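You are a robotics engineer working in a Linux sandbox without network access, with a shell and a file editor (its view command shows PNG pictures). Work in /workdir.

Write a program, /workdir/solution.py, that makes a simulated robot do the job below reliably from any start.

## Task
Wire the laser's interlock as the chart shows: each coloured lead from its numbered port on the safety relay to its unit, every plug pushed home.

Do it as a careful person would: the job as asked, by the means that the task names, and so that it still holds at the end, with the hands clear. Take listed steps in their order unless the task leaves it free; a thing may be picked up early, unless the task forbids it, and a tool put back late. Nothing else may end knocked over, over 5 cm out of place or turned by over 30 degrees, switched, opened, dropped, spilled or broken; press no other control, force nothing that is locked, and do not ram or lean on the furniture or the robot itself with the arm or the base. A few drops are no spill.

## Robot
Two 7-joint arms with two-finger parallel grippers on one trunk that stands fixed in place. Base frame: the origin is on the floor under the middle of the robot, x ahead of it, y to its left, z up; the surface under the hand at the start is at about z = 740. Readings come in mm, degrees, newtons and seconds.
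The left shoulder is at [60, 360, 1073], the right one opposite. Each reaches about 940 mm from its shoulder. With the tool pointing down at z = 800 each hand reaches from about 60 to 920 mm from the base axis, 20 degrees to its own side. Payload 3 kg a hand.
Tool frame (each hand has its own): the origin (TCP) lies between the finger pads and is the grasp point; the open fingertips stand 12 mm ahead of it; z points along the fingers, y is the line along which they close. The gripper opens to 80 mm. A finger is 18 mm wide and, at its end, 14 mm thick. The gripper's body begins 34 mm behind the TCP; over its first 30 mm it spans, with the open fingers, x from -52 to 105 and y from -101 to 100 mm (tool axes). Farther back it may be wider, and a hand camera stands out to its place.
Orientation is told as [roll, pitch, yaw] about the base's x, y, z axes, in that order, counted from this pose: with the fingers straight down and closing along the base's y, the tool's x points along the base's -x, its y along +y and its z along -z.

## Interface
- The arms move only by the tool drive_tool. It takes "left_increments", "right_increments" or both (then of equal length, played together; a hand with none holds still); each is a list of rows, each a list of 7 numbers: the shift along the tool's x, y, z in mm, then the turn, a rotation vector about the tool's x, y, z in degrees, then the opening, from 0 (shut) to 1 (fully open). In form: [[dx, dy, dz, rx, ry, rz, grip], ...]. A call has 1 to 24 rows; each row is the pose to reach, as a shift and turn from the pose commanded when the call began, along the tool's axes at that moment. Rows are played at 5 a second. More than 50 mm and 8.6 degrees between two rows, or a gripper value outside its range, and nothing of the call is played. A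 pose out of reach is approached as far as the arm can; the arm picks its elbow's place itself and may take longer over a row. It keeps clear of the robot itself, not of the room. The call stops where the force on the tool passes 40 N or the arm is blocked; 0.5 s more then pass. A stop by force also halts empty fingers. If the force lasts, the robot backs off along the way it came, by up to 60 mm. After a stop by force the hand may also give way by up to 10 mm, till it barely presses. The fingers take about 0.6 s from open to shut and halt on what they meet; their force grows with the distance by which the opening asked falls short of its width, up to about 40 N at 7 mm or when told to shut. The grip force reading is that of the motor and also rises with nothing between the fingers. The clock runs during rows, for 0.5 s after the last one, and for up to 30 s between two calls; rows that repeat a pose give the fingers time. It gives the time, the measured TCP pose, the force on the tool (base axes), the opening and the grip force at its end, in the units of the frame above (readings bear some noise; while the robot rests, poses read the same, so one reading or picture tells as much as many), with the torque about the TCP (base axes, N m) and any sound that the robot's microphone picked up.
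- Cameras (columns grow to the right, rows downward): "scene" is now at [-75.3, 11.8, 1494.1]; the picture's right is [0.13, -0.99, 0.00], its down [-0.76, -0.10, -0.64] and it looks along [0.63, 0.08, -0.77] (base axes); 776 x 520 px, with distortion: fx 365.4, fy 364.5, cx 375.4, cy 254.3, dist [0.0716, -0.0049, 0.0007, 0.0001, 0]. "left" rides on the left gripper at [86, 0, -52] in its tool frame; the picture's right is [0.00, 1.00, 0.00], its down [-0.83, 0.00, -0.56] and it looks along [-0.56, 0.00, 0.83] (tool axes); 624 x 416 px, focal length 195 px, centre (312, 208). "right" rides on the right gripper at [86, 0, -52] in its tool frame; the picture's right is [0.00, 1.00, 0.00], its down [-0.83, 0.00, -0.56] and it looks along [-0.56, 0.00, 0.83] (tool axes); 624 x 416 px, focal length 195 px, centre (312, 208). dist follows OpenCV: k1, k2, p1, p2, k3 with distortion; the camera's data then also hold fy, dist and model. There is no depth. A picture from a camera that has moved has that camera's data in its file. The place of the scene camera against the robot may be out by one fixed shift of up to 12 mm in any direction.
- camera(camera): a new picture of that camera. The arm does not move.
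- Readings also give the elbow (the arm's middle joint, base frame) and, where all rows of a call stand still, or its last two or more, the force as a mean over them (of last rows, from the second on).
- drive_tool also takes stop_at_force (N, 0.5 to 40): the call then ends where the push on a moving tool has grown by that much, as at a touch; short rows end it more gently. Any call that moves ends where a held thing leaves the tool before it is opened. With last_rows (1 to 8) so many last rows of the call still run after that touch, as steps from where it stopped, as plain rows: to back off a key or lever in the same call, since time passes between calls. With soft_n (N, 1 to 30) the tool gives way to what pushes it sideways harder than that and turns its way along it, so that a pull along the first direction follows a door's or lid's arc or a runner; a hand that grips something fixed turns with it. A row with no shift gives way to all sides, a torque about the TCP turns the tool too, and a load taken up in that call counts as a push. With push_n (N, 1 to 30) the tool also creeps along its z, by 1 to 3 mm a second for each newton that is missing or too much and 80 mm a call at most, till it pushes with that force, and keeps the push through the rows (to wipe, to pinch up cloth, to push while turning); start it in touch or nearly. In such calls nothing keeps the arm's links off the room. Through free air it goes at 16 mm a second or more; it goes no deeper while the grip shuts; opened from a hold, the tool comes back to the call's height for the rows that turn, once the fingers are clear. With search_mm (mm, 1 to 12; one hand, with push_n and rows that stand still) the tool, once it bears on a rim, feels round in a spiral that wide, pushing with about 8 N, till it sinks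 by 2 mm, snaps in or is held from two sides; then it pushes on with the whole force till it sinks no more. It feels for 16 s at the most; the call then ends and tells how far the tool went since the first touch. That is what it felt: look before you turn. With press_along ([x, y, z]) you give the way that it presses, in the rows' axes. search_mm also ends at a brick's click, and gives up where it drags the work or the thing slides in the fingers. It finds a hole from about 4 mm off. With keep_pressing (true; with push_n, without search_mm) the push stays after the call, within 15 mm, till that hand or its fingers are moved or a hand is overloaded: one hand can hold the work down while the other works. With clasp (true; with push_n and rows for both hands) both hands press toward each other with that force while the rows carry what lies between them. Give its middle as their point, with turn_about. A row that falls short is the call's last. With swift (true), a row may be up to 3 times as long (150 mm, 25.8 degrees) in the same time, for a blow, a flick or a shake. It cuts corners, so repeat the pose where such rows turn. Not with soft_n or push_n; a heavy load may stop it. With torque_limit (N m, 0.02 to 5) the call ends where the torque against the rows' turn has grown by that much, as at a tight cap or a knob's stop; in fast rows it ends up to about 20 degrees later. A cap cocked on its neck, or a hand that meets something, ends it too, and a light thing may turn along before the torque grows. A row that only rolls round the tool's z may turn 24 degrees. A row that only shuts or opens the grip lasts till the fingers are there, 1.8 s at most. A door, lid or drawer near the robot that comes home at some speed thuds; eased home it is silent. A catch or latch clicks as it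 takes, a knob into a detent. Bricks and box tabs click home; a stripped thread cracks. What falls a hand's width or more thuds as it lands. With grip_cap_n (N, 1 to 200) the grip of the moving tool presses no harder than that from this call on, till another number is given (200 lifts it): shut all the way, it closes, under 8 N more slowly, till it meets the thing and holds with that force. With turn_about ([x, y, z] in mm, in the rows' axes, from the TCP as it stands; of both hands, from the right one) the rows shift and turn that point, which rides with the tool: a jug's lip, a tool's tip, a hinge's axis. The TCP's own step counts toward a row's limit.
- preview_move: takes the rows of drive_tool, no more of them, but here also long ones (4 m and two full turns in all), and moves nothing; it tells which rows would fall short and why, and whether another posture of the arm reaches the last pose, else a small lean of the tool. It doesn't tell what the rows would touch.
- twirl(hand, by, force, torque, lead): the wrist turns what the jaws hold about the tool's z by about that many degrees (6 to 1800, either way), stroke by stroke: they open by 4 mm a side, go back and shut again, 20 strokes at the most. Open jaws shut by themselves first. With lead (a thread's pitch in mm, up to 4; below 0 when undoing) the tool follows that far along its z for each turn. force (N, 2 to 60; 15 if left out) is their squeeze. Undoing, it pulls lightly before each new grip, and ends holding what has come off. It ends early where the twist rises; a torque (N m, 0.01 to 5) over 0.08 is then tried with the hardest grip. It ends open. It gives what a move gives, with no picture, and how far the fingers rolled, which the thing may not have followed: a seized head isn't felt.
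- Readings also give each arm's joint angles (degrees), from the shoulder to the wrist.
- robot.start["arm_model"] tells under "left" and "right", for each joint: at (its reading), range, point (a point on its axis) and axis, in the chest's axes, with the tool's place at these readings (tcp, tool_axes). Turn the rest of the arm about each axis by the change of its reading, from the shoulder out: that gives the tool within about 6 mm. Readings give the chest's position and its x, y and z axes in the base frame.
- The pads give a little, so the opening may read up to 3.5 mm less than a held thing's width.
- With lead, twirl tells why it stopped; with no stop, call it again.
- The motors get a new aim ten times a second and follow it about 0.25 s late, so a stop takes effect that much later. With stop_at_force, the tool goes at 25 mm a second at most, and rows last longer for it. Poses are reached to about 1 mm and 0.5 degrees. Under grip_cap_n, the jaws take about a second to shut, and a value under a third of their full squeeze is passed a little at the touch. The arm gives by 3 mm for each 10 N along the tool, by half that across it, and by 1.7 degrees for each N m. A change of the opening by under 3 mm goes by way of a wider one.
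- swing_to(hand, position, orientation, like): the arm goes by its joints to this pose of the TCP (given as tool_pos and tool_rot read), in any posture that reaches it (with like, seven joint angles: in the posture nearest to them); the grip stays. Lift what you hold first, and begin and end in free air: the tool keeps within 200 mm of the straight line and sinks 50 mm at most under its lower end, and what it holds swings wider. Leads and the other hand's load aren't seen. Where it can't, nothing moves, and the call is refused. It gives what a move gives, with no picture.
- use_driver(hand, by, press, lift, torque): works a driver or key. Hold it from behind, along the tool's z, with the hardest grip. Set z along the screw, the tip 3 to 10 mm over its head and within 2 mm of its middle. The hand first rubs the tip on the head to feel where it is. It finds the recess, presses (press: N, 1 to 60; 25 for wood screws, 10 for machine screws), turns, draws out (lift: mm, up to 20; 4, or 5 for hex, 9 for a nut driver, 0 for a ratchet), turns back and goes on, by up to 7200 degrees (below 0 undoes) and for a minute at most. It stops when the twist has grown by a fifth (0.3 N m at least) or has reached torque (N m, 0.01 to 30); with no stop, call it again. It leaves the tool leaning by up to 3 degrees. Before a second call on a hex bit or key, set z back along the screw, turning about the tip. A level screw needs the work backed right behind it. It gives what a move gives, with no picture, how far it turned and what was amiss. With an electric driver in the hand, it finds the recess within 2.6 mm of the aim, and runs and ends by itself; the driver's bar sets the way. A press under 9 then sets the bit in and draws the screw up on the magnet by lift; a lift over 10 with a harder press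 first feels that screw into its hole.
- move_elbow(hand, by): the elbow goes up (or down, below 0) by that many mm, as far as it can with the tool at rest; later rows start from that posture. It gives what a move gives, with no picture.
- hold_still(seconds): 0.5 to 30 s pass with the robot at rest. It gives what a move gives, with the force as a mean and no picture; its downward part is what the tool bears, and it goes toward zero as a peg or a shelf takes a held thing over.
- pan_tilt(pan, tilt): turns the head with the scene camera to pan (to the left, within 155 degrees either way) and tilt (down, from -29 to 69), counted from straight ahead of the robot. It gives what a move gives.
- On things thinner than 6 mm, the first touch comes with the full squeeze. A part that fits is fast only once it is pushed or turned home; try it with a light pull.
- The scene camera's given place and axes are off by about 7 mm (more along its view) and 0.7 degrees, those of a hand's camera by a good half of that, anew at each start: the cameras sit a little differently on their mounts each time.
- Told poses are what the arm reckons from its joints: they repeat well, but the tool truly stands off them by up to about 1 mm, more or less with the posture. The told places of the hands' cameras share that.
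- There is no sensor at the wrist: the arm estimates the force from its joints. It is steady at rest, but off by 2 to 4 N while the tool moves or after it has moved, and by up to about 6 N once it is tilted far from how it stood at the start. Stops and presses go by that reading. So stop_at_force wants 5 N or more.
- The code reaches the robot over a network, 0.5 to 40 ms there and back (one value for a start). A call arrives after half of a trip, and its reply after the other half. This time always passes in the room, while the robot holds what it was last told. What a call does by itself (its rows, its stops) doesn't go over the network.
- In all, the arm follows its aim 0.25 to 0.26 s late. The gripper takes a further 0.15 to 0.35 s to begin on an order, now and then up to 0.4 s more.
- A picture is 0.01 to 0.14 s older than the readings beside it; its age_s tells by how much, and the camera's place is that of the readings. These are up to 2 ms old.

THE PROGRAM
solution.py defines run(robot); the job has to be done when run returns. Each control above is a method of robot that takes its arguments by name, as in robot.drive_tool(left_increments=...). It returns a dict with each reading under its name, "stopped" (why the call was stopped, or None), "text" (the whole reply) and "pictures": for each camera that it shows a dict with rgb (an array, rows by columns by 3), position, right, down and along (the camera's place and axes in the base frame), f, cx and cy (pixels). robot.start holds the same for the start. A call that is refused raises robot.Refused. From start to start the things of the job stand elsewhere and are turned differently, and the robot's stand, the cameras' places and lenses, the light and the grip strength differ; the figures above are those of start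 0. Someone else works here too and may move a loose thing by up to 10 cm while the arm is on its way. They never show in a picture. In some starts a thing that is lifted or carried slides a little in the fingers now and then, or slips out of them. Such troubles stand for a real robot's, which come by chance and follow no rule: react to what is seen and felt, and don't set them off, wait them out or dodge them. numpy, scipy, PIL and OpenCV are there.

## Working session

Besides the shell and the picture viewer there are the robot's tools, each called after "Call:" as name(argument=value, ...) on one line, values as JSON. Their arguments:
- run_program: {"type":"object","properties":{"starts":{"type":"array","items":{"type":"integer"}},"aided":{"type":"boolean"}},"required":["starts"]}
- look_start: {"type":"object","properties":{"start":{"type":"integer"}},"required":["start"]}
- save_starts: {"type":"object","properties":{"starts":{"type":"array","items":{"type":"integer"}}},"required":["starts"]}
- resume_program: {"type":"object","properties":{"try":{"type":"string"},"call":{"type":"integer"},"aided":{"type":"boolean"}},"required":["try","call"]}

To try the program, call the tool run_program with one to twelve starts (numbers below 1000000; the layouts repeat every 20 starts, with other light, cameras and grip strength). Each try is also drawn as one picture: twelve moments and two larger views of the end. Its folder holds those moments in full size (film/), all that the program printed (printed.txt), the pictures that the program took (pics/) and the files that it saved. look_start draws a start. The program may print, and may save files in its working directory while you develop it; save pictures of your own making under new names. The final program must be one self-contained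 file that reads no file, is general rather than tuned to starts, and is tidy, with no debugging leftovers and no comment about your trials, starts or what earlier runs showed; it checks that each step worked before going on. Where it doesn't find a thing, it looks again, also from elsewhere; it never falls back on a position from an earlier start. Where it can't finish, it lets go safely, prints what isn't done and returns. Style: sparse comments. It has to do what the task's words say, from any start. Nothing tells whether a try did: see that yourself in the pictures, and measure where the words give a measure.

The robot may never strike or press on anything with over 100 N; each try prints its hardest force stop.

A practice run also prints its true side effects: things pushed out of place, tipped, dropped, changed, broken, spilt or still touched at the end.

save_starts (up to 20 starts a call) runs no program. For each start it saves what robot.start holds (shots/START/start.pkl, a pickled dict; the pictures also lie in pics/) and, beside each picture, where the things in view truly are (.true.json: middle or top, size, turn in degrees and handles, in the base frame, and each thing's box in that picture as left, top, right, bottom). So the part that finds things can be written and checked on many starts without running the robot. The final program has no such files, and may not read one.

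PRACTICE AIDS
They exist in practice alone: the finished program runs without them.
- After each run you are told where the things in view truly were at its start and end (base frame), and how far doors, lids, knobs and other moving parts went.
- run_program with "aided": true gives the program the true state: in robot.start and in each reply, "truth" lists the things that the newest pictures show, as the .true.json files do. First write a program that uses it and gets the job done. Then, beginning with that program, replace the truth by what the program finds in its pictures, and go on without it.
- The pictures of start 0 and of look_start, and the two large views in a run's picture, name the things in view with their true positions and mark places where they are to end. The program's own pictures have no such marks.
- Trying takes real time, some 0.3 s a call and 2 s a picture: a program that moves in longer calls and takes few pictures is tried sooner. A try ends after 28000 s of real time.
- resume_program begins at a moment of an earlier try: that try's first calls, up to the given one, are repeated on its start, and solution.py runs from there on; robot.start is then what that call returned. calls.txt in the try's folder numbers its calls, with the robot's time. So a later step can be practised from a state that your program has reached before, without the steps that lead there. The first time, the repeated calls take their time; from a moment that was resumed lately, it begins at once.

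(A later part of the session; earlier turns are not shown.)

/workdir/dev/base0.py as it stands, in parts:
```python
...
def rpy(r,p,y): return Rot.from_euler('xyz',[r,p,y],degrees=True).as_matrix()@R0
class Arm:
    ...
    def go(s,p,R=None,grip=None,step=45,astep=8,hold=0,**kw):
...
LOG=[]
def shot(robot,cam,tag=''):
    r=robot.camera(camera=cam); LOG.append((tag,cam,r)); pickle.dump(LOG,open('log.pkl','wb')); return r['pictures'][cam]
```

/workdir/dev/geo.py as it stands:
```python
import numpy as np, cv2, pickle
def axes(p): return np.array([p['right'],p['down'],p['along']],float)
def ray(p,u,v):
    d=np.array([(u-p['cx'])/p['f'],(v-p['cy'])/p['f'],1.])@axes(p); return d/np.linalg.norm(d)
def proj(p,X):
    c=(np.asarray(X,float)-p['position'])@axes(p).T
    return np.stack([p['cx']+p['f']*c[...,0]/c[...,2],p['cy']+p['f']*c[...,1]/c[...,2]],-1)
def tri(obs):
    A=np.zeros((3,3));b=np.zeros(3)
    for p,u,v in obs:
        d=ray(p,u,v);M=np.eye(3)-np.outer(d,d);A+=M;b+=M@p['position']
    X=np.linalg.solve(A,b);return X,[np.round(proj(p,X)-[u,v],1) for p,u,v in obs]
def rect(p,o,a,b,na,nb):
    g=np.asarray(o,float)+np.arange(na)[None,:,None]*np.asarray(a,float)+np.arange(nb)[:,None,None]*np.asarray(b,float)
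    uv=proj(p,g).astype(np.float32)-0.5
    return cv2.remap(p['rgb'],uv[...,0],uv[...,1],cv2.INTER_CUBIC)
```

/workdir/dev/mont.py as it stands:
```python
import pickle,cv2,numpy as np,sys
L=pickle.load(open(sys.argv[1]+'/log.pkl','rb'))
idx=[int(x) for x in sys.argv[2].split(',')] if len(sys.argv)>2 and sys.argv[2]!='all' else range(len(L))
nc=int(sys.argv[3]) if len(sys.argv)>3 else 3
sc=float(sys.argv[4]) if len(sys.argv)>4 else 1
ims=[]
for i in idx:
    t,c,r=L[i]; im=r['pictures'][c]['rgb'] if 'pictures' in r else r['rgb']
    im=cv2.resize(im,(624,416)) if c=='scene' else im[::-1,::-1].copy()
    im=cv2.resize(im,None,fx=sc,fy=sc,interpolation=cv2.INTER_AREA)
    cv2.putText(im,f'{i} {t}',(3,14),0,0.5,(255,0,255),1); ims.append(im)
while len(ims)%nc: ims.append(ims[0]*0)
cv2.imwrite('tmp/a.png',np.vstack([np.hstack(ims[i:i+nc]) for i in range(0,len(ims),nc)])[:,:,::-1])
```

View /workdir/tmp/a.png

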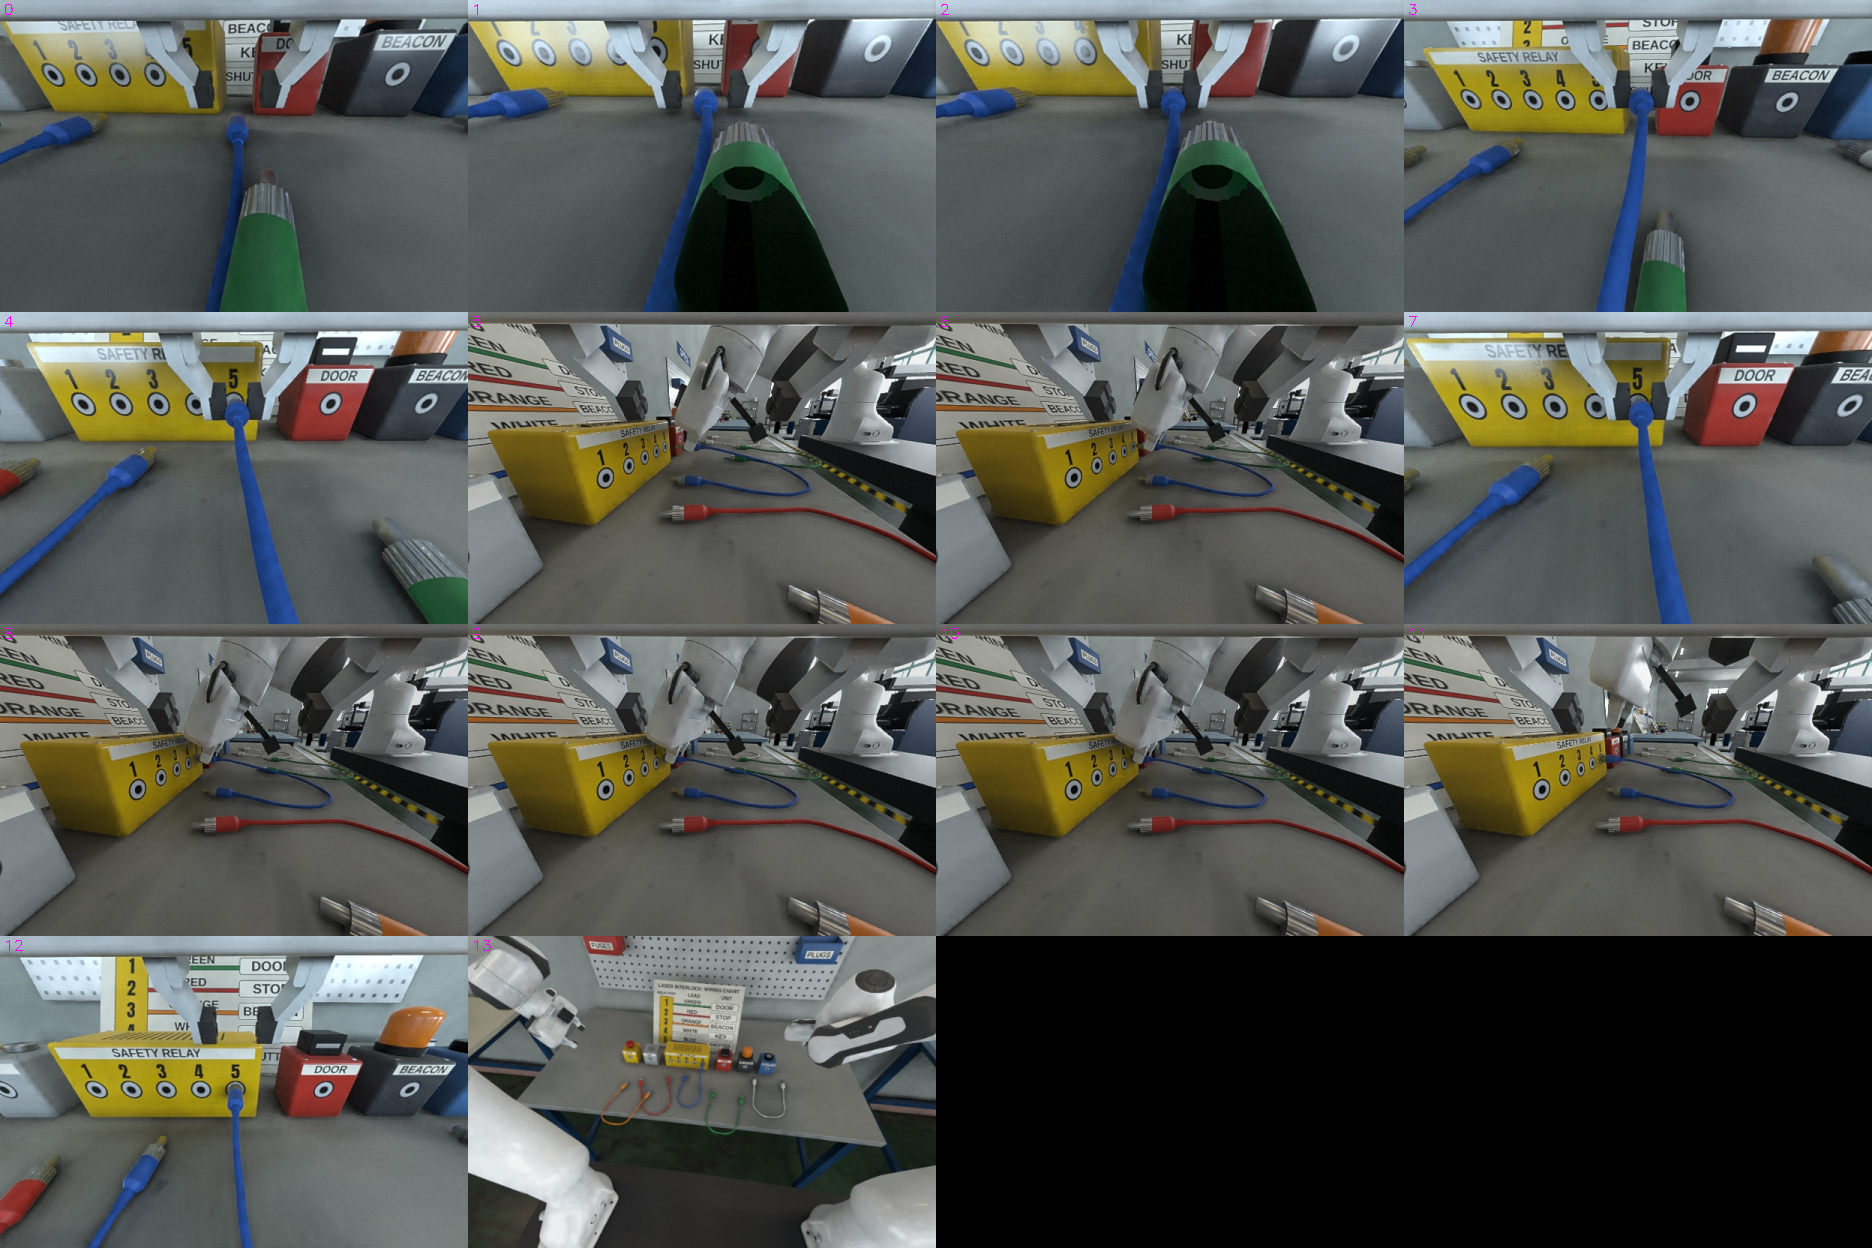

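```bash
cd /workdir; cat dev/base0.py > solution.py; cat >> solution.py <<'EOF'
def rough(p):
    hsv=cv2.cvtColor(p['rgb'],cv2.COLOR_RGB2HSV)
    m=(hsv[...,0]>=20)&(hsv[...,0]<=34)&(hsv[...,1]>130)&(hsv[...,2]>60)
    m=cv2.morphologyEx(m.astype(np.uint8),cv2.MORPH_OPEN,np.ones((3,3),np.uint8))
    v,u=np.nonzero(m)
    K=np.array([[p['f'],0,p['cx']],[0,p.get('fy',p['f']),p['cy']],[0,0,1]])
    n=cv2.undistortPoints(np.stack([u,v],1).astype(np.float32)[:,None]+.5,K,np.array(p.get('dist',np.zeros(5))))[:,0]
    d=np.c_[n,np.ones(len(n))]@np.array([p['right'],p['down'],p['along']])
    X=p['position']+d*((740-p['position'][2])/d[:,2:])
    x=np.percentile(X[:,0],2); y=X[(X[:,0]<x+25)&(X[:,0]>x-10),1]
    c=np.arange(-600,700,2.); k=np.array([(abs(y-a)<100).sum() for a in c]); y=y[abs(y-c[k.argmax()])<115]
    return x,(np.percentile(y,2)+np.percentile(y,98))/2
def run(robot):
    L=Arm(robot,'left'); R=Arm(robot,'right')
    L.go([380,600,1050]); R.go([380,-560,1050])
    xf,yc=rough(shot(robot,'scene','scene')); print(xf,yc)
    for A,s in((L,1),(R,-1)):
        y=yc+(110 if s>0 else -170)
        A.go([xf-150,y,1000])
        A.go([xf-60,yc+s*60,1020],rpy(0,-25,0)); shot(robot,A.side,'chart')
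        for dx,dy,z,o in [(-110,0,920,(0,0,0)),(-80,-70,860,(0,-25,35)),(-80,70,860,(0,-25,-35)),(-70,0,870,(0,-45,0)),(-70,0,840,(0,-25,0)),(-150,s*130,890,(0,12,0)),(-150,0,890,(0,12,0))]:
            r=A.go([xf+dx,y+dy,z],rpy(*o),hold=1); shot(robot,A.side,'cal'); LOG[-1][2]['pose']=(A.p.copy(),A.R.copy())
            if r['stopped'] or np.linalg.norm(A.p-A.cp)>3: print(r['stopped'],A.p,A.cp)
        A.go([xf-150,y,1000],rpy(0,0,0)); A.go([380,s*580,1050])
    pickle.dump(LOG,open('log.pkl','wb'))
EOF
```

```text
(no output)
```

Call:
run_program(starts=[0,1,4,5,7,10,16,19], aided=true)

```text
start 0: the program ran to its end; ended at 50 s after 41 calls; force stops 0; side effects: none; picture: runs/005_start0/film.png
truly, at the start (base frame, mm): green lead middle [382.0, -32.0, 743.0]; green plug middle [502.0, 11.0, 747.0], turned -98.0 degrees; green plug middle [485.0, -107.0, 747.0], turned -98.0 degrees; red lead middle [435.0, 242.0, 743.0]; red plug middle [527.0, 331.0, 747.0], turned -74.0 degrees; red plug middle [561.0, 216.0, 747.0], turned -74.0 degrees; orange lead middle [372.0, 377.0, 742.0]; orange plug middle [499.0, 397.0, 747.0], turned -109.0 degrees; orange plug middle [460.0, 284.0, 747.0], turned -109.0 degrees; white lead middle [476.0, -218.0, 743.0]; white plug middle [593.0, -165.0, 747.0], turned -93.0 degrees; white plug middle [586.0, -285.0, 747.0], turned -93.0 degrees; blue lead middle [471.0, 79.0, 743.0]; blue plug middle [580.0, 142.0, 747.0], turned -86.0 degrees; blue plug middle [589.0, 23.0, 747.0], turned -86.0 degrees
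truly, at the end (base frame, mm): green lead middle [382.0, -32.0, 743.0]; green plug middle [502.0, 11.0, 747.0], turned -98.0 degrees; green plug middle [485.0, -107.0, 747.0], turned -98.0 degrees; red lead middle [435.0, 242.0, 743.0]; red plug middle [527.0, 331.0, 747.0], turned -74.0 degrees; red plug middle [561.0, 216.0, 747.0], turned -74.0 degrees; orange lead middle [372.0, 377.0, 742.0]; orange plug middle [499.0, 397.0, 747.0], turned -109.0 degrees; orange plug middle [460.0, 284.0, 747.0], turned -109.0 degrees; white lead middle [476.0, -218.0, 743.0]; white plug middle [593.0, -165.0, 747.0], turned -93.0 degrees; white plug middle [586.0, -285.0, 747.0], turned -93.0 degrees; blue lead middle [471.0, 79.0, 743.0]; blue plug middle [580.0, 142.0, 747.0], turned -86.0 degrees; blue plug middle [589.0, 23.0, 747.0], turned -86.0 degrees
670.7648059362228 149.57107881251912

start 1: the program ran to its end; ended at 52 s after 41 calls; force stops 0; side effects: none; picture: runs/005_start1/film.png
truly, at the start (base frame, mm): green lead middle [512.0, -9.0, 744.0]; green plug middle [635.0, -20.0, 748.0], turned -122.0 degrees; green plug middle [581.0, -118.0, 747.0], turned -123.0 degrees; red lead middle [529.0, 112.0, 746.0]; red plug middle [573.0, 224.0, 747.0], turned -56.0 degrees; red plug middle [676.0, 115.0, 747.0], turned -70.0 degrees; orange lead middle [520.0, 394.0, 743.0]; orange plug middle [603.0, 492.0, 747.0], turned -68.0 degrees; orange plug middle [648.0, 380.0, 747.0], turned -68.0 degrees; white lead middle [627.0, -273.0, 743.0]; white plug middle [712.0, -176.0, 747.0], turned -69.0 degrees; white plug middle [754.0, -289.0, 747.0], turned -69.0 degrees; blue lead middle [532.0, 106.0, 744.0]; blue plug middle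 [657.0, 162.0, 747.0], turned -89.0 degrees; blue plug middle [633.0, 46.0, 747.0], turned -89.0 degrees
truly, at the end (base frame, mm): green lead middle [512.0, -9.0, 744.0]; green plug middle [635.0, -20.0, 748.0], turned -122.0 degrees; green plug middle [581.0, -118.0, 747.0], turned -123.0 degrees; red lead middle [529.0, 112.0, 746.0]; red plug middle [573.0, 224.0, 747.0], turned -56.0 degrees; red plug middle [676.0, 115.0, 747.0], turned -70.0 degrees; orange lead middle [520.0, 394.0, 743.0]; orange plug middle [603.0, 492.0, 747.0], turned -68.0 degrees; orange plug middle [648.0, 380.0, 747.0], turned -68.0 degrees; white lead middle [627.0, -273.0, 743.0]; white plug middle [712.0, -176.0, 747.0], turned -69.0 degrees; white plug middle [754.0, -289.0, 747.0], turned -69.0 degrees; blue lead middle [532.0, 106.0, 744.0]; blue plug middle [657.0, 162.0, 747.0], turned -89.0 degrees; blue plug middle [633.0, 46.0, 747.0], turned -89.0 degrees
775.1946123034058 148.83311300313366

start 4: the program ran to its end; ended at 53 s after 41 calls; force stops 0; side effects: none; picture: runs/005_start4/film.png
truly, at the start (base frame, mm): green lead middle [524.0, -184.0, 744.0]; green plug middle [590.0, -73.0, 748.0], turned -58.0 degrees; green plug middle [652.0, -177.0, 747.0], turned -59.0 degrees; red lead middle [566.0, 148.0, 743.0]; red plug middle [690.0, 182.0, 747.0], turned -102.0 degrees; red plug middle [664.0, 65.0, 747.0], turned -102.0 degrees; orange lead middle [510.0, 288.0, 743.0]; orange plug middle [625.0, 344.0, 747.0], turned -92.0 degrees; orange plug middle [621.0, 224.0, 747.0], turned -92.0 degrees; white lead middle [536.0, -360.0, 743.0]; white plug middle [655.0, -311.0, 747.0], turned -96.0 degrees; white plug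 middle [643.0, -431.0, 747.0], turned -96.0 degrees; blue lead middle [572.0, -61.0, 743.0]; blue plug middle [676.0, 13.0, 747.0], turned -83.0 degrees; blue plug middle [692.0, -106.0, 747.0], turned -83.0 degrees
truly, at the end (base frame, mm): green lead middle [524.0, -184.0, 744.0]; green plug middle [590.0, -73.0, 748.0], turned -58.0 degrees; green plug middle [652.0, -177.0, 747.0], turned -59.0 degrees; red lead middle [566.0, 148.0, 743.0]; red plug middle [690.0, 182.0, 747.0], turned -102.0 degrees; red plug middle [664.0, 65.0, 747.0], turned -102.0 degrees; orange lead middle [510.0, 288.0, 743.0]; orange plug middle [625.0, 344.0, 747.0], turned -92.0 degrees; orange plug middle [621.0, 224.0, 747.0], turned -92.0 degrees; white lead middle [536.0, -360.0, 743.0]; white plug middle [655.0, -311.0, 747.0], turned -96.0 degrees; white plug middle [643.0, -431.0, 747.0], turned -96.0 degrees; blue lead middle [572.0, -61.0, 743.0]; blue plug middle [676.0, 13.0, 747.0], turned -83.0 degrees; blue plug middle [692.0, -106.0, 747.0], turned -83.0 degrees
760.0882630211752 -3.5286295061934823

start 5: the program ran to its end; ended at 50 s after 41 calls; force stops 0; side effects: none; picture: runs/005_start5/film.png
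truly, at the start (base frame, mm): green lead middle [416.0, -128.0, 742.0]; green plug middle [535.0, -72.0, 747.0], turned -91.0 degrees; green plug middle [522.0, -197.0, 747.0], turned -95.0 degrees; red lead middle [443.0, 53.0, 745.0]; red plug middle [573.0, 81.0, 747.0], turned -104.0 degrees; red plug middle [528.0, -47.0, 748.0], turned -113.0 degrees; orange lead middle [489.0, 239.0, 743.0]; orange plug middle [618.0, 239.0, 747.0], turned -118.0 degrees; orange plug middle [562.0, 133.0, 747.0], turned -118.0 degrees; white lead middle [439.0, -428.0, 743.0]; white plug middle [529.0, -338.0, 747.0], turned -73.0 degrees; white plug middle [564.0, -452.0, 747.0], turned -73.0 degrees; blue lead middle [499.0, -48.0, 744.0]; blue plug middle [609.0, 18.0, 747.0], turned -87.0 degrees; blue plug middle [615.0, -102.0, 747.0], turned -87.0 degrees
truly, at the end (base frame, mm): green lead middle [416.0, -128.0, 742.0]; green plug middle [535.0, -72.0, 747.0], turned -91.0 degrees; green plug middle [522.0, -197.0, 747.0], turned -95.0 degrees; red lead middle [443.0, 53.0, 745.0]; red plug middle [573.0, 81.0, 747.0], turned -104.0 degrees; red plug middle [528.0, -47.0, 748.0], turned -113.0 degrees; orange lead middle [489.0, 239.0, 743.0]; orange plug middle [618.0, 239.0, 747.0], turned -118.0 degrees; orange plug middle [562.0, 133.0, 747.0], turned -118.0 degrees; white lead middle [439.0, -428.0, 743.0]; white plug middle [529.0, -338.0, 747.0], turned -73.0 degrees; white plug middle [564.0, -452.0, 747.0], turned -73.0 degrees; blue lead middle [499.0, -48.0, 744.0]; blue plug middle [609.0, 18.0, 747.0], turned -87.0 degrees; blue plug middle [615.0, -102.0, 747.0], turned -87.0 degrees
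716.2065891274948 3.5173151650181538

start 7: the program ran to its end; ended at 49 s after 41 calls; force stops 0; side effects: none; picture: runs/005_start7/film.png
truly, at the start (base frame, mm): green lead middle [599.0, -100.0, 745.0]; green plug middle [692.0, -15.0, 747.0], turned -75.0 degrees; green plug middle [725.0, -130.0, 747.0], turned -77.0 degrees; red lead middle [567.0, 225.0, 743.0]; red plug middle [654.0, 321.0, 747.0], turned -73.0 degrees; red plug middle [692.0, 205.0, 747.0], turned -69.0 degrees; orange lead middle [515.0, 352.0, 742.0]; orange plug middle [649.0, 386.0, 747.0], turned -102.0 degrees; orange plug middle [593.0, 245.0, 748.0], turned -117.0 degrees; white lead middle [595.0, -146.0, 743.0]; white plug middle [695.0, -67.0, 747.0], turned -79.0 degrees; white plug middle [718.0, -185.0, 747.0], turned -79.0 degrees; blue lead middle [600.0, 79.0, 743.0]; blue plug middle [708.0, 148.0, 747.0], turned -85.0 degrees; blue plug middle [718.0, 28.0, 747.0], turned -85.0 degrees
truly, at the end (base frame, mm): green lead middle [599.0, -100.0, 745.0]; green plug middle [692.0, -15.0, 747.0], turned -75.0 degrees; green plug middle [725.0, -130.0, 747.0], turned -77.0 degrees; red lead middle [567.0, 225.0, 743.0]; red plug middle [654.0, 321.0, 747.0], turned -73.0 degrees; red plug middle [692.0, 205.0, 747.0], turned -69.0 degrees; orange lead middle [515.0, 352.0, 742.0]; orange plug middle [649.0, 386.0, 747.0], turned -102.0 degrees; orange plug middle [593.0, 245.0, 748.0], turned -117.0 degrees; white lead middle [595.0, -146.0, 743.0]; white plug middle [695.0, -67.0, 747.0], turned -79.0 degrees; white plug middle [718.0, -185.0, 747.0], turned -79.0 degrees; blue lead middle [600.0, 79.0, 743.0]; blue plug middle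 [708.0, 148.0, 747.0], turned -85.0 degrees; blue plug middle [718.0, 28.0, 747.0], turned -85.0 degrees
790.946807867839 142.49497909879935

start 10: the program ran to its end; ended at 52 s after 41 calls; force stops 0; side effects: none; picture: runs/005_start10/film.png
truly, at the start (base frame, mm): green lead middle [487.0, 50.0, 745.0]; green plug middle [624.0, 28.0, 747.0], turned -121.0 degrees; green plug middle [539.0, -48.0, 747.0], turned -115.0 degrees; red lead middle [511.0, 207.0, 743.0]; red plug middle [625.0, 266.0, 747.0], turned -90.0 degrees; red plug middle [624.0, 146.0, 747.0], turned -90.0 degrees; orange lead middle [482.0, 402.0, 743.0]; orange plug middle [601.0, 450.0, 747.0], turned -96.0 degrees; orange plug middle [589.0, 331.0, 747.0], turned -96.0 degrees; white lead middle [524.0, -288.0, 743.0]; white plug middle [640.0, -232.0, 747.0], turned -92.0 degrees; white plug middle [635.0, -352.0, 747.0], turned -92.0 degrees; blue lead middle [511.0, 50.0, 743.0]; blue plug middle [627.0, 111.0, 747.0], turned -91.0 degrees; blue plug middle [621.0, -9.0, 747.0], turned -89.0 degrees
truly, at the end (base frame, mm): green lead middle [487.0, 50.0, 745.0]; green plug middle [624.0, 28.0, 747.0], turned -121.0 degrees; green plug middle [539.0, -48.0, 747.0], turned -115.0 degrees; red lead middle [511.0, 207.0, 743.0]; red plug middle [625.0, 266.0, 747.0], turned -90.0 degrees; red plug middle [624.0, 146.0, 747.0], turned -90.0 degrees; orange lead middle [482.0, 402.0, 743.0]; orange plug middle [601.0, 450.0, 747.0], turned -96.0 degrees; orange plug middle [589.0, 331.0, 747.0], turned -96.0 degrees; white lead middle [524.0, -288.0, 743.0]; white plug middle [640.0, -232.0, 747.0], turned -92.0 degrees; white plug middle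 [635.0, -352.0, 747.0], turned -92.0 degrees; blue lead middle [511.0, 50.0, 743.0]; blue plug middle [627.0, 111.0, 747.0], turned -91.0 degrees; blue plug middle [621.0, -9.0, 747.0], turned -89.0 degrees
686.956818200618 82.09617238155212

start 16: the program ran to its end; ended at 48 s after 41 calls; force stops 0; side effects: none; picture: runs/005_start16/film.png
truly, at the start (base frame, mm): green lead middle [519.0, -24.0, 742.0]; green plug middle [627.0, 46.0, 747.0], turned -85.0 degrees; green plug middle [637.0, -74.0, 747.0], turned -85.0 degrees; red lead middle [584.0, 220.0, 744.0]; red plug middle [698.0, 279.0, 747.0], turned -90.0 degrees; red plug middle [696.0, 158.0, 747.0], turned -91.0 degrees; orange lead middle [551.0, 409.0, 743.0]; orange plug middle [674.0, 445.0, 747.0], turned -102.0 degrees; orange plug middle [650.0, 327.0, 747.0], turned -102.0 degrees; white lead middle [615.0, -184.0, 743.0]; white plug middle [732.0, -132.0, 747.0], turned -94.0 degrees; white plug middle [724.0, -252.0, 747.0], turned -94.0 degrees; blue lead middle [622.0, 136.0, 743.0]; blue plug middle [729.0, 207.0, 747.0], turned -84.0 degrees; blue plug middle [741.0, 88.0, 747.0], turned -84.0 degrees
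truly, at the end (base frame, mm): green lead middle [519.0, -24.0, 742.0]; green plug middle [627.0, 46.0, 747.0], turned -85.0 degrees; green plug middle [637.0, -74.0, 747.0], turned -85.0 degrees; red lead middle [584.0, 220.0, 744.0]; red plug middle [698.0, 279.0, 747.0], turned -90.0 degrees; red plug middle [696.0, 158.0, 747.0], turned -91.0 degrees; orange lead middle [551.0, 409.0, 743.0]; orange plug middle [674.0, 445.0, 747.0], turned -102.0 degrees; orange plug middle [650.0, 327.0, 747.0], turned -102.0 degrees; white lead middle [615.0, -184.0, 743.0]; white plug middle [732.0, -132.0, 747.0], turned -94.0 degrees; white plug middle [724.0, -252.0, 747.0], turned -94.0 degrees; blue lead middle [622.0, 136.0, 743.0]; blue plug middle [729.0, 207.0, 747.0], turned -84.0 degrees; blue plug middle [741.0, 88.0, 747.0], turned -84.0 degrees
790.9618383512283 87.83176718170945

start 19: the program ran to its end; ended at 52 s after 41 calls; force stops 0; side effects: none; picture: runs/005_start19/film.png
truly, at the start (base frame, mm): green lead middle [447.0, -49.0, 743.0]; green plug middle [562.0, 8.0, 747.0], turned -92.0 degrees; green plug middle [558.0, -112.0, 747.0], turned -92.0 degrees; red lead middle [431.0, 94.0, 745.0]; red plug middle [496.0, 205.0, 747.0], turned -55.0 degrees; red plug middle [556.0, 110.0, 747.0], turned -57.0 degrees; orange lead middle [368.0, 475.0, 742.0]; orange plug middle [496.0, 466.0, 747.0], turned -122.0 degrees; orange plug middle [433.0, 364.0, 747.0], turned -122.0 degrees; white lead middle [419.0, -204.0, 743.0]; white plug middle [547.0, -204.0, 747.0], turned -118.0 degrees; white plug middle [491.0, -310.0, 747.0], turned -118.0 degrees; blue lead middle [446.0, 135.0, 744.0]; blue plug middle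 [567.0, 173.0, 747.0], turned -100.0 degrees; blue plug middle [547.0, 55.0, 748.0], turned -103.0 degrees
truly, at the end (base frame, mm): green lead middle [447.0, -49.0, 743.0]; green plug middle [562.0, 8.0, 747.0], turned -92.0 degrees; green plug middle [558.0, -112.0, 747.0], turned -92.0 degrees; red lead middle [431.0, 94.0, 745.0]; red plug middle [496.0, 205.0, 747.0], turned -55.0 degrees; red plug middle [556.0, 110.0, 747.0], turned -57.0 degrees; orange lead middle [368.0, 475.0, 742.0]; orange plug middle [496.0, 466.0, 747.0], turned -122.0 degrees; orange plug middle [433.0, 364.0, 747.0], turned -122.0 degrees; white lead middle [419.0, -204.0, 743.0]; white plug middle [547.0, -204.0, 747.0], turned -118.0 degrees; white plug middle [491.0, -310.0, 747.0], turned -118.0 degrees; blue lead middle [446.0, 135.0, 744.0]; blue plug middle [567.0, 173.0, 747.0], turned -100.0 degrees; blue plug middle [547.0, 55.0, 748.0], turned -103.0 degrees
657.1869523880475 145.23046339284144
```

```bash
cd /workdir; ls runs; d=$(ls -d runs/* | tail -2 | head -1); python3 dev/mont.py $d 1,2,3,4,5,6,7,8,9,10,11,15 4 0.75
```

```text
002_start0
003_start0
004_start0
005_start0
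005_start1
005_start10
005_start16
005_start19
005_start4
005_start5
005_start7
```

View /workdir/tmp/a.png

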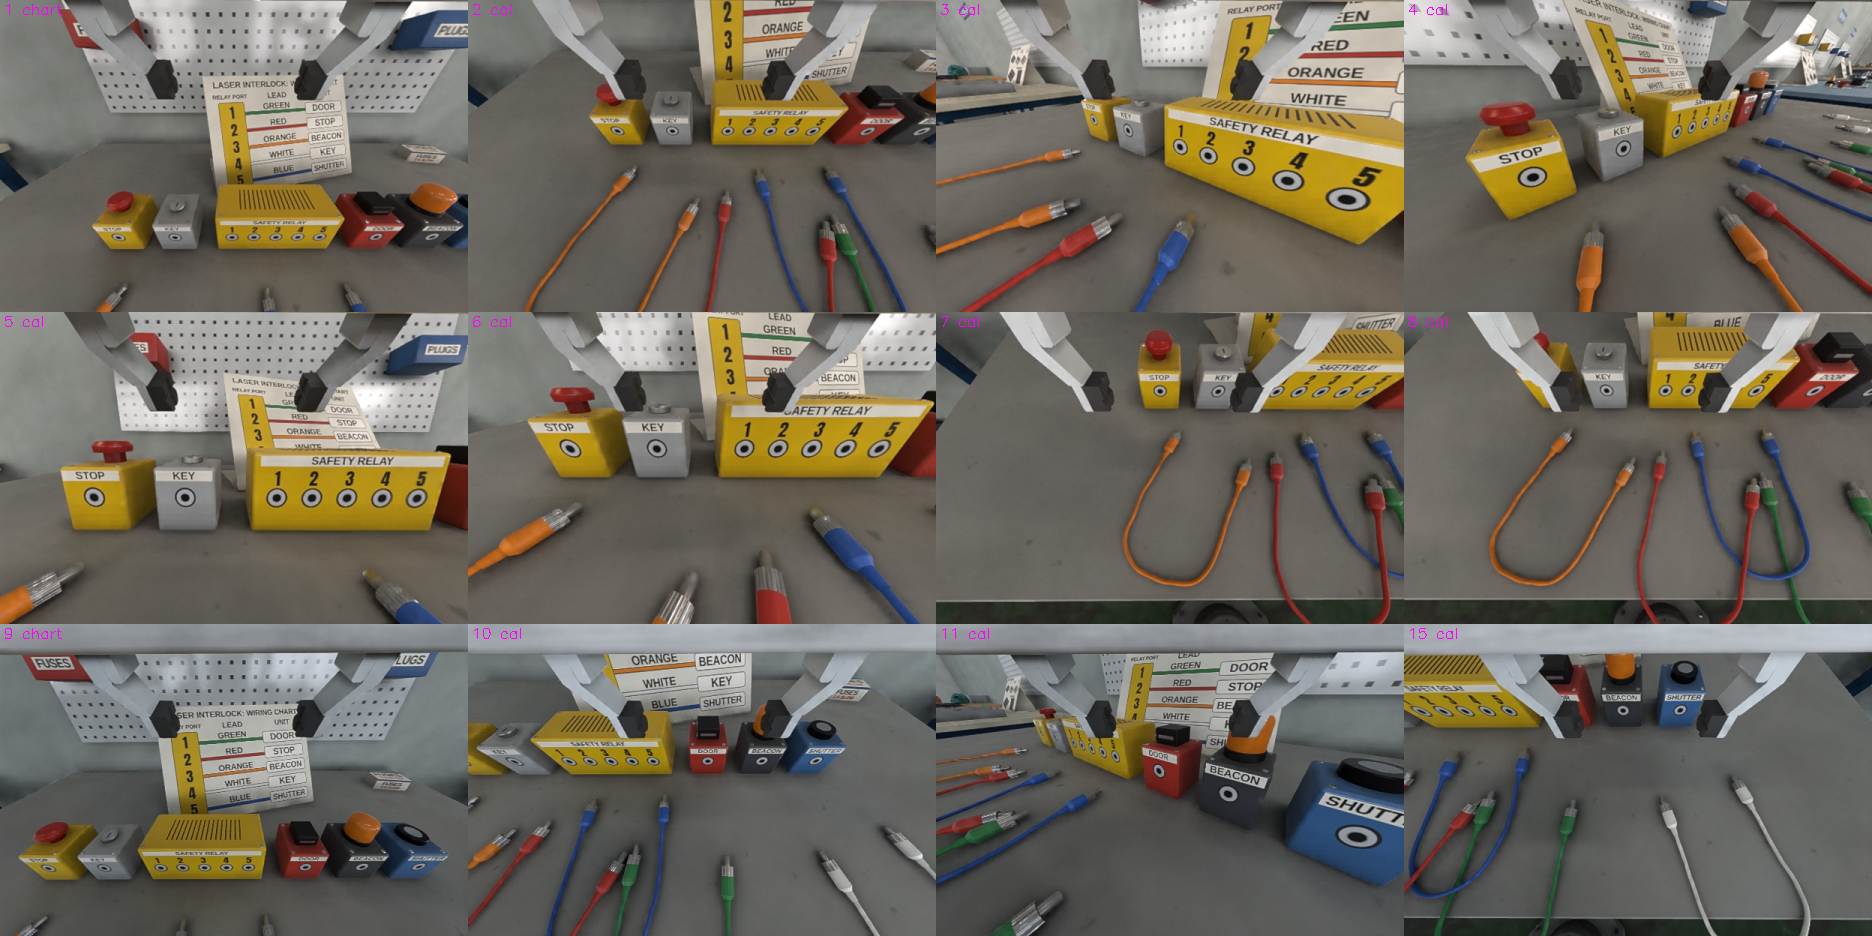

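```bash
cd /workdir; cat > dev/t_ring.py <<'EOF'
import sys;sys.path.insert(0,'dev')
from geo import *
import time
from scipy import ndimage as ndi
from scipy.optimize import least_squares
from scipy.spatial.transform import Rotation as Rot
class View:
    def __init__(s,p,fix=np.zeros(6)):
        s.rgb=p['rgb'];s.f=p['f'];s.c=np.array([p['cx'],p['cy']])-.5
        s.P0=np.array(p['position'],float);u,_,vt=np.linalg.svd(axes(p));s.A0=u@vt;s.set(fix)
        s.grey=s.rgb.astype(np.float32).mean(2)
    def set(s,fix):
        s.P=s.P0+fix[:3]@s.A0; s.A=Rot.from_rotvec(fix[3:],degrees=True).as_matrix()@s.A0
    def project(s,X):
        c=(X-s.P)@s.A.T; z=np.maximum(c[...,2:],1e-3)
        return s.c+s.f*c[...,:2]/z
    def sample(s,img,X,out=0):
        uv=np.clip(s.project(X),-9999,9999).astype(np.float32)
        return cv2.remap(img,uv[...,0],uv[...,1],cv2.INTER_LINEAR,borderValue=out)
    def ray(s,uv):
        d=np.append((uv-s.c)/s.f,1)@s.A;return d/np.linalg.norm(d)
def grid(o,a,b,na,nb):
    return np.asarray(o,float)+np.arange(na)[None,:,None]*np.asarray(a,float)+np.arange(nb)[:,None,None]*np.asarray(b,float)
def ring(step,blur):
    n=int(9.5/step);r=np.hypot(*np.mgrid[-n-6:n+7,-n-6:n+7])*step
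    t=ndi.gaussian_filter(np.clip((r-4.3)/step+.5,0,1)*np.clip((9.2-r)/step+.5,0,1),blur/step)[6:-6,6:-6]
    return t.astype(np.float32),(r[6:-6,6:-6]<10.5).astype(np.float32)
def rings(v,xs,y0,y1):
    t,m=ring(1,1.);n=len(t)
    S=np.array([np.nan_to_num(cv2.matchTemplate(v.sample(v.grey,grid([x,y0-n//2,780+n//2],[0,1,0],[0,0,-1],int(y1-y0)+n,n)),t,cv2.TM_CCOEFF_NORMED,mask=m)[0],posinf=0,neginf=0) for x in xs])
    pk=np.argwhere((S==ndi.maximum_filter(S,(15,21)))&(S>0.5)&(S<1))
    return [(np.array([xs[i],y0+j,780.]),S[i,j]) for i,j in pk]
if __name__=='__main__':
  for st in (0,7,16,19):
    L=pickle.load(open(f'runs/005_start{st}/log.pkl','rb'))
    for k in (1,2,9,10):
        v=View(L[k][2]['pictures'][L[k][1]]);t0=time.time()
        R=rings(v,np.arange(560,860,1.5),-500,700)
        print(st,k,round(time.time()-t0,2),[(int(p[0]),int(p[1]),round(float(s),2)) for p,s in sorted(R,key=lambda r:-r[0][1]) if s>0.6])
  L=pickle.load(open(f'runs/005_start0/log.pkl','rb'))
  v=View(L[14][2]['pictures']['right'])
  cv2.imwrite('tmp/a.png',v.sample(v.rgb,grid([648,130,830],[0,-.2,0],[0,0,-.2],1500,480))[:,:,::-1])
EOF
python3 dev/t_ring.py
```

```text
0 1 1.81 [(642, 409, 0.89), (642, 313, 0.92), (642, 216, 0.92), (642, 179, 0.89), (642, 141, 0.9), (642, 104, 0.88), (642, 66, 0.83), (642, -31, 0.75), (641, -123, 0.75)]
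0 2 1.86 [(647, 410, 0.89), (645, 312, 0.9), (645, 215, 0.93), (645, 177, 0.96), (645, 139, 0.95), (645, 101, 0.92), (645, 64, 0.89), (767, 64, 0.62), (644, -32, 0.85), (644, -129, 0.91)]
0 9 2.03 [(815, 410, 0.61), (645, 407, 0.87), (645, 312, 0.87), (647, 217, 0.77), (647, 179, 0.84), (647, 142, 0.9), (647, 105, 0.93), (647, 68, 0.93), (647, -29, 0.81), (648, -126, 0.89), (648, -222, 0.9)]
0 10 2.04 [(645, 312, 0.88), (645, 216, 0.89), (647, 180, 0.85), (647, 143, 0.91), (647, 106, 0.95), (647, 69, 0.95), (648, -27, 0.92), (648, -123, 0.95), (650, -219, 0.87)]
7 1 2.0 [(795, 409, 0.92), (795, 314, 0.87), (797, 217, 0.85), (797, 179, 0.89), (797, 142, 0.91), (797, 104, 0.94), (797, 66, 0.9), (797, -31, 0.8), (798, -131, 0.88), (798, -228, 0.74)]
7 2 1.97 [(798, 413, 0.89), (798, 316, 0.9), (800, 218, 0.93), (800, 180, 0.91), (801, 141, 0.89), (801, 103, 0.92), (801, 65, 0.91), (803, -35, 0.9), (803, -132, 0.87)]
7 9 2.03 [(795, 409, 0.85), (795, 315, 0.87), (795, 219, 0.89), (795, 181, 0.88), (795, 144, 0.89), (795, 107, 0.88), (795, 70, 0.88), (795, -26, 0.82), (797, -124, 0.82), (797, -220, 0.86)]
7 10 2.0 [(795, 316, 0.83), (795, 220, 0.9), (795, 182, 0.89), (795, 145, 0.91), (795, 108, 0.91), (797, 72, 0.9), (797, -25, 0.95), (797, -121, 0.93), (798, -218, 0.92), (828, -272, 0.65)]
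16 1 1.95 [(794, 356, 0.86), (795, 263, 0.82), (795, 168, 0.92), (795, 131, 0.91), (795, 93, 0.88), (795, 56, 0.86), (797, 18, 0.8), (797, -79, 0.91), (797, -176, 0.92), (797, -273, 0.77)]
16 2 1.93 [(794, 359, 0.92), (795, 265, 0.94), (797, 168, 0.92), (797, 131, 0.96), (798, 93, 0.91), (798, 55, 0.91), (798, 18, 0.93), (800, -81, 0.91), (801, -181, 0.91)]
16 9 1.76 [(803, 355, 0.85), (801, 260, 0.84), (801, 166, 0.91), (801, 129, 0.9), (801, 93, 0.95), (801, 57, 0.94), (801, 20, 0.92), (801, -75, 0.84), (800, -167, 0.89), (800, -261, 0.95)]
16 10 1.81 [(795, 253, 0.9), (795, 160, 0.88), (795, 125, 0.89), (795, 89, 0.89), (794, 52, 0.89), (794, 16, 0.89), (794, -76, 0.95), (794, -168, 0.97), (794, -260, 0.93)]
19 1 1.85 [(641, 412, 0.84), (641, 316, 0.85), (641, 220, 0.87), (641, 183, 0.87), (641, 146, 0.86), (641, 109, 0.87), (641, 72, 0.84), (744, 32, 0.6), (641, -23, 0.82), (642, -119, 0.74)]
19 2 1.89 [(644, 413, 0.89), (644, 317, 0.89), (642, 220, 0.86), (642, 183, 0.87), (642, 146, 0.88), (642, 109, 0.87), (642, 72, 0.87), (642, -23, 0.88), (642, -118, 0.81)]
19 9 1.79 [(639, 416, 0.83), (639, 319, 0.85), (639, 222, 0.88), (639, 185, 0.85), (639, 147, 0.88), (639, 110, 0.86), (639, 72, 0.83), (639, -24, 0.85), (639, -120, 0.84), (639, -215, 0.83)]
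19 10 1.81 [(644, 325, 0.89), (644, 227, 0.89), (644, 189, 0.88), (644, 151, 0.86), (644, 113, 0.85), (642, 74, 0.88), (642, -24, 0.93), (642, -121, 0.93), (642, -218, 0.9)]
```

View /workdir/tmp/a.png

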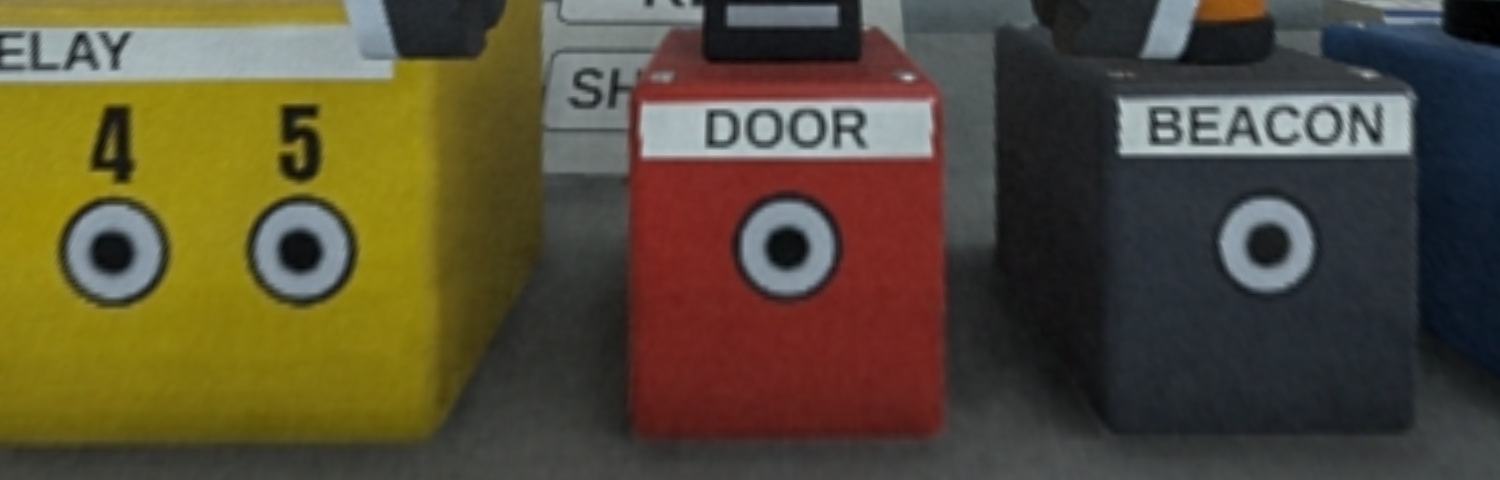

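```bash
cd /workdir; cat > dev/t_ba.py <<'EOF'
import sys;sys.path.insert(0,'dev')
from t_ring import *
def ring_at(v,X,reach):
    step=.5;t,m=ring(step,.8);n=len(t);k=int(reach/step);h=(n//2+k)*step
    G=grid(X+[0,-h,h],[0,step,0],[0,0,-step],n+2*k,n+2*k)
    uv=v.project(G[[0,0,-1,-1],[0,-1,0,-1]])
    if uv.min()<0 or (uv>[623,415]).any(): return None
    S=np.nan_to_num(cv2.matchTemplate(v.sample(v.grey,G),t,cv2.TM_CCOEFF_NORMED,mask=m),posinf=0,neginf=0)
    i,j=np.unravel_index(S.argmax(),S.shape)
    if S[i,j]<.8 or min(i,j)==0 or max(i,j)==2*k: return None
    sub=lambda a:(a[0]-a[2])/(2*(a[0]-2*a[1]+a[2]))
    return v.project(X+[0,(j+sub(S[i,j-1:j+2])-k)*step,-(i+sub(S[i-1:i+2,j])-k)*step])
for st in (0,1,4,5,7,10,16,19):
    L=pickle.load(open(f'runs/005_start{st}/log.pkl','rb'))
    V=[(int(c=='right'),View(r['pictures'][c])) for t,c,r in L[1:]]
    R=sorted([p for p,s in rings(V[8][1],np.arange(560,860,2.),-500,700) if s>.7],key=lambda p:-p[1])
    ys=np.array([p[1] for p in R]); i=np.argmin(ys[:-4]-ys[4:]); c=R[i+2]
    off=np.array([265,170,74,37,0,-37,-74,-170,-265,-360.])
    p=np.r_[np.zeros(12),c[0],0,780,c[1]+off,np.zeros(3*len(V))]
    def socks(p): return np.c_[p[12]+p[13]*(p[15:25]-c[1])/1000,p[15:25],np.full(10,p[14])]
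    for reach in (12,4):
        S=socks(p);obs=[]
        for h,v in V:
            v.set(p[6*h:6*h+6]);o=[(k,ring_at(v,S[k],reach)) for k in range(10) if np.linalg.norm(S[k]-v.P)<380];o=[(k,u) for k,u in o if u is not None]
            obs.append(([k for k,u in o],np.array([u for k,u in o]).reshape(-1,2)))
        def res(p):
            S=socks(p);out=[p[:12]/np.tile([3,3,3,.35,.35,.35],2),p[25:]/.4]
            for n,((h,v),(ks,uv)) in enumerate(zip(V,obs)):
                v.set(p[6*h:6*h+6]);out.append((v.project(S[ks]+p[25+3*n:28+3*n])-uv).ravel()/.3)
            return np.concatenate(out)
        t0=time.time();sol=least_squares(res,p,loss='soft_l1');p=sol.x
    np.set_printoptions(precision=1,suppress=True,linewidth=200)
    print(st,'n',sum(len(k) for k,u in obs),'rms',np.round(.3*sol.fun[12+3*len(V):].std(),2),'viewsd',p[25:].std().round(2),'fix',p[:12],'x,slope,z',p[12:15],'y3',p[19].round(1),p[15:25]-p[19],round(time.time()-t0,1))
    pickle.dump(p,open(f'runs/005_start{st}/cal.pkl','wb'))
EOF
python3 dev/t_ba.py
```

```text
0 n 50 rms 0.03 viewsd 0.08 fix [ 2.5  0.3  4.9  0.  -0.   0.2  1.1 -1.7  0.4  0.1 -0.1 -0.3] x,slope,z [645.9  -1.2 779.7] y3 181.1 [ -550.9  3708.5 -2214.6    37.      0.    -37.    -74.   2569.9    97.7 -1388.9] 0.1
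1 n 99 rms 0.06 viewsd 0.22 fix [ 3.1  1.6 -2.7 -0.2  0.   0.3  0.9 -2.6 -4.8 -0.4 -0.2  0.2] x,slope,z [743.7  -1.2 779.8] y3 144.7 [ 264.9  170.    74.    37.     0.   -37.   -73.9 -169.9 -264.8 -359.8] 0.1
4 n 103 rms 0.07 viewsd 0.29 fix [ -4.5   1.  -10.2   0.   -0.2  -0.4   0.1   2.3   3.1   0.2  -0.3  -0.2] x,slope,z [745.   -0.6 780. ] y3 -4.3 [ 264.6  169.8   74.    37.     0.   -37.   -73.9 -169.8 -264.7 -359.6] 0.2
5 n 106 rms 0.09 viewsd 0.31 fix [ 2.  -4.9  3.  -0.3  0.3  0.2  1.3  2.1  0.6  0.3 -0.2 -0.2] x,slope,z [695.4   0.6 779.9] y3 -3.9 [ 265.   170.1   74.1   37.1    0.   -37.1  -74.1 -170.1 -265.  -359.9] 0.2
7 n 100 rms 0.03 viewsd 0.11 fix [-0.  -1.6  3.  -0.3 -0.2 -0.4 -0.7  0.1  1.3 -0.4 -0.2 -0.2] x,slope,z [794.7   0.9 779.8] y3 144.8 [ 265.   170.    74.    37.     0.   -37.   -74.  -170.  -265.  -359.9] 0.1
10 n 100 rms 0.05 viewsd 0.15 fix [-3.7 -1.  -4.1 -0.3 -0.2  0.5 -2.2  0.4  0.8 -0.   0.7  0.4] x,slope,z [695.7   1.3 780.3] y3 95.5 [ 265.   170.    74.    37.     0.   -37.   -73.9 -169.9 -264.8 -359.6] 0.1
16 n 100 rms 0.04 viewsd 0.18 fix [-2.2  1.3  0.8 -0.3 -0.5 -0.5  0.5  0.3 -8.7 -0.2 -0.2  0.2] x,slope,z [795.   -1.1 780.4] y3 94.9 [ 264.5  169.6   73.8   36.9    0.   -36.9  -73.8 -169.7 -264.6 -359.6] 0.1Traceback (most recent call last):
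  File "/workdir/dev/t_ba.py", line 17, in <module>
    ys=np.array([p[1] for p in R]); i=np.argmin(ys[:-4]-ys[4:]); c=R[i+2]
                                      ~~~~~~~~~^^^^^^^^^^^^^^^^
    return _wrapfunc(a, 'argmin', axis=axis, out=out, **kwds)
    return bound(*args, **kwds)
ValueError: attempt to get argmin of an empty sequence
```

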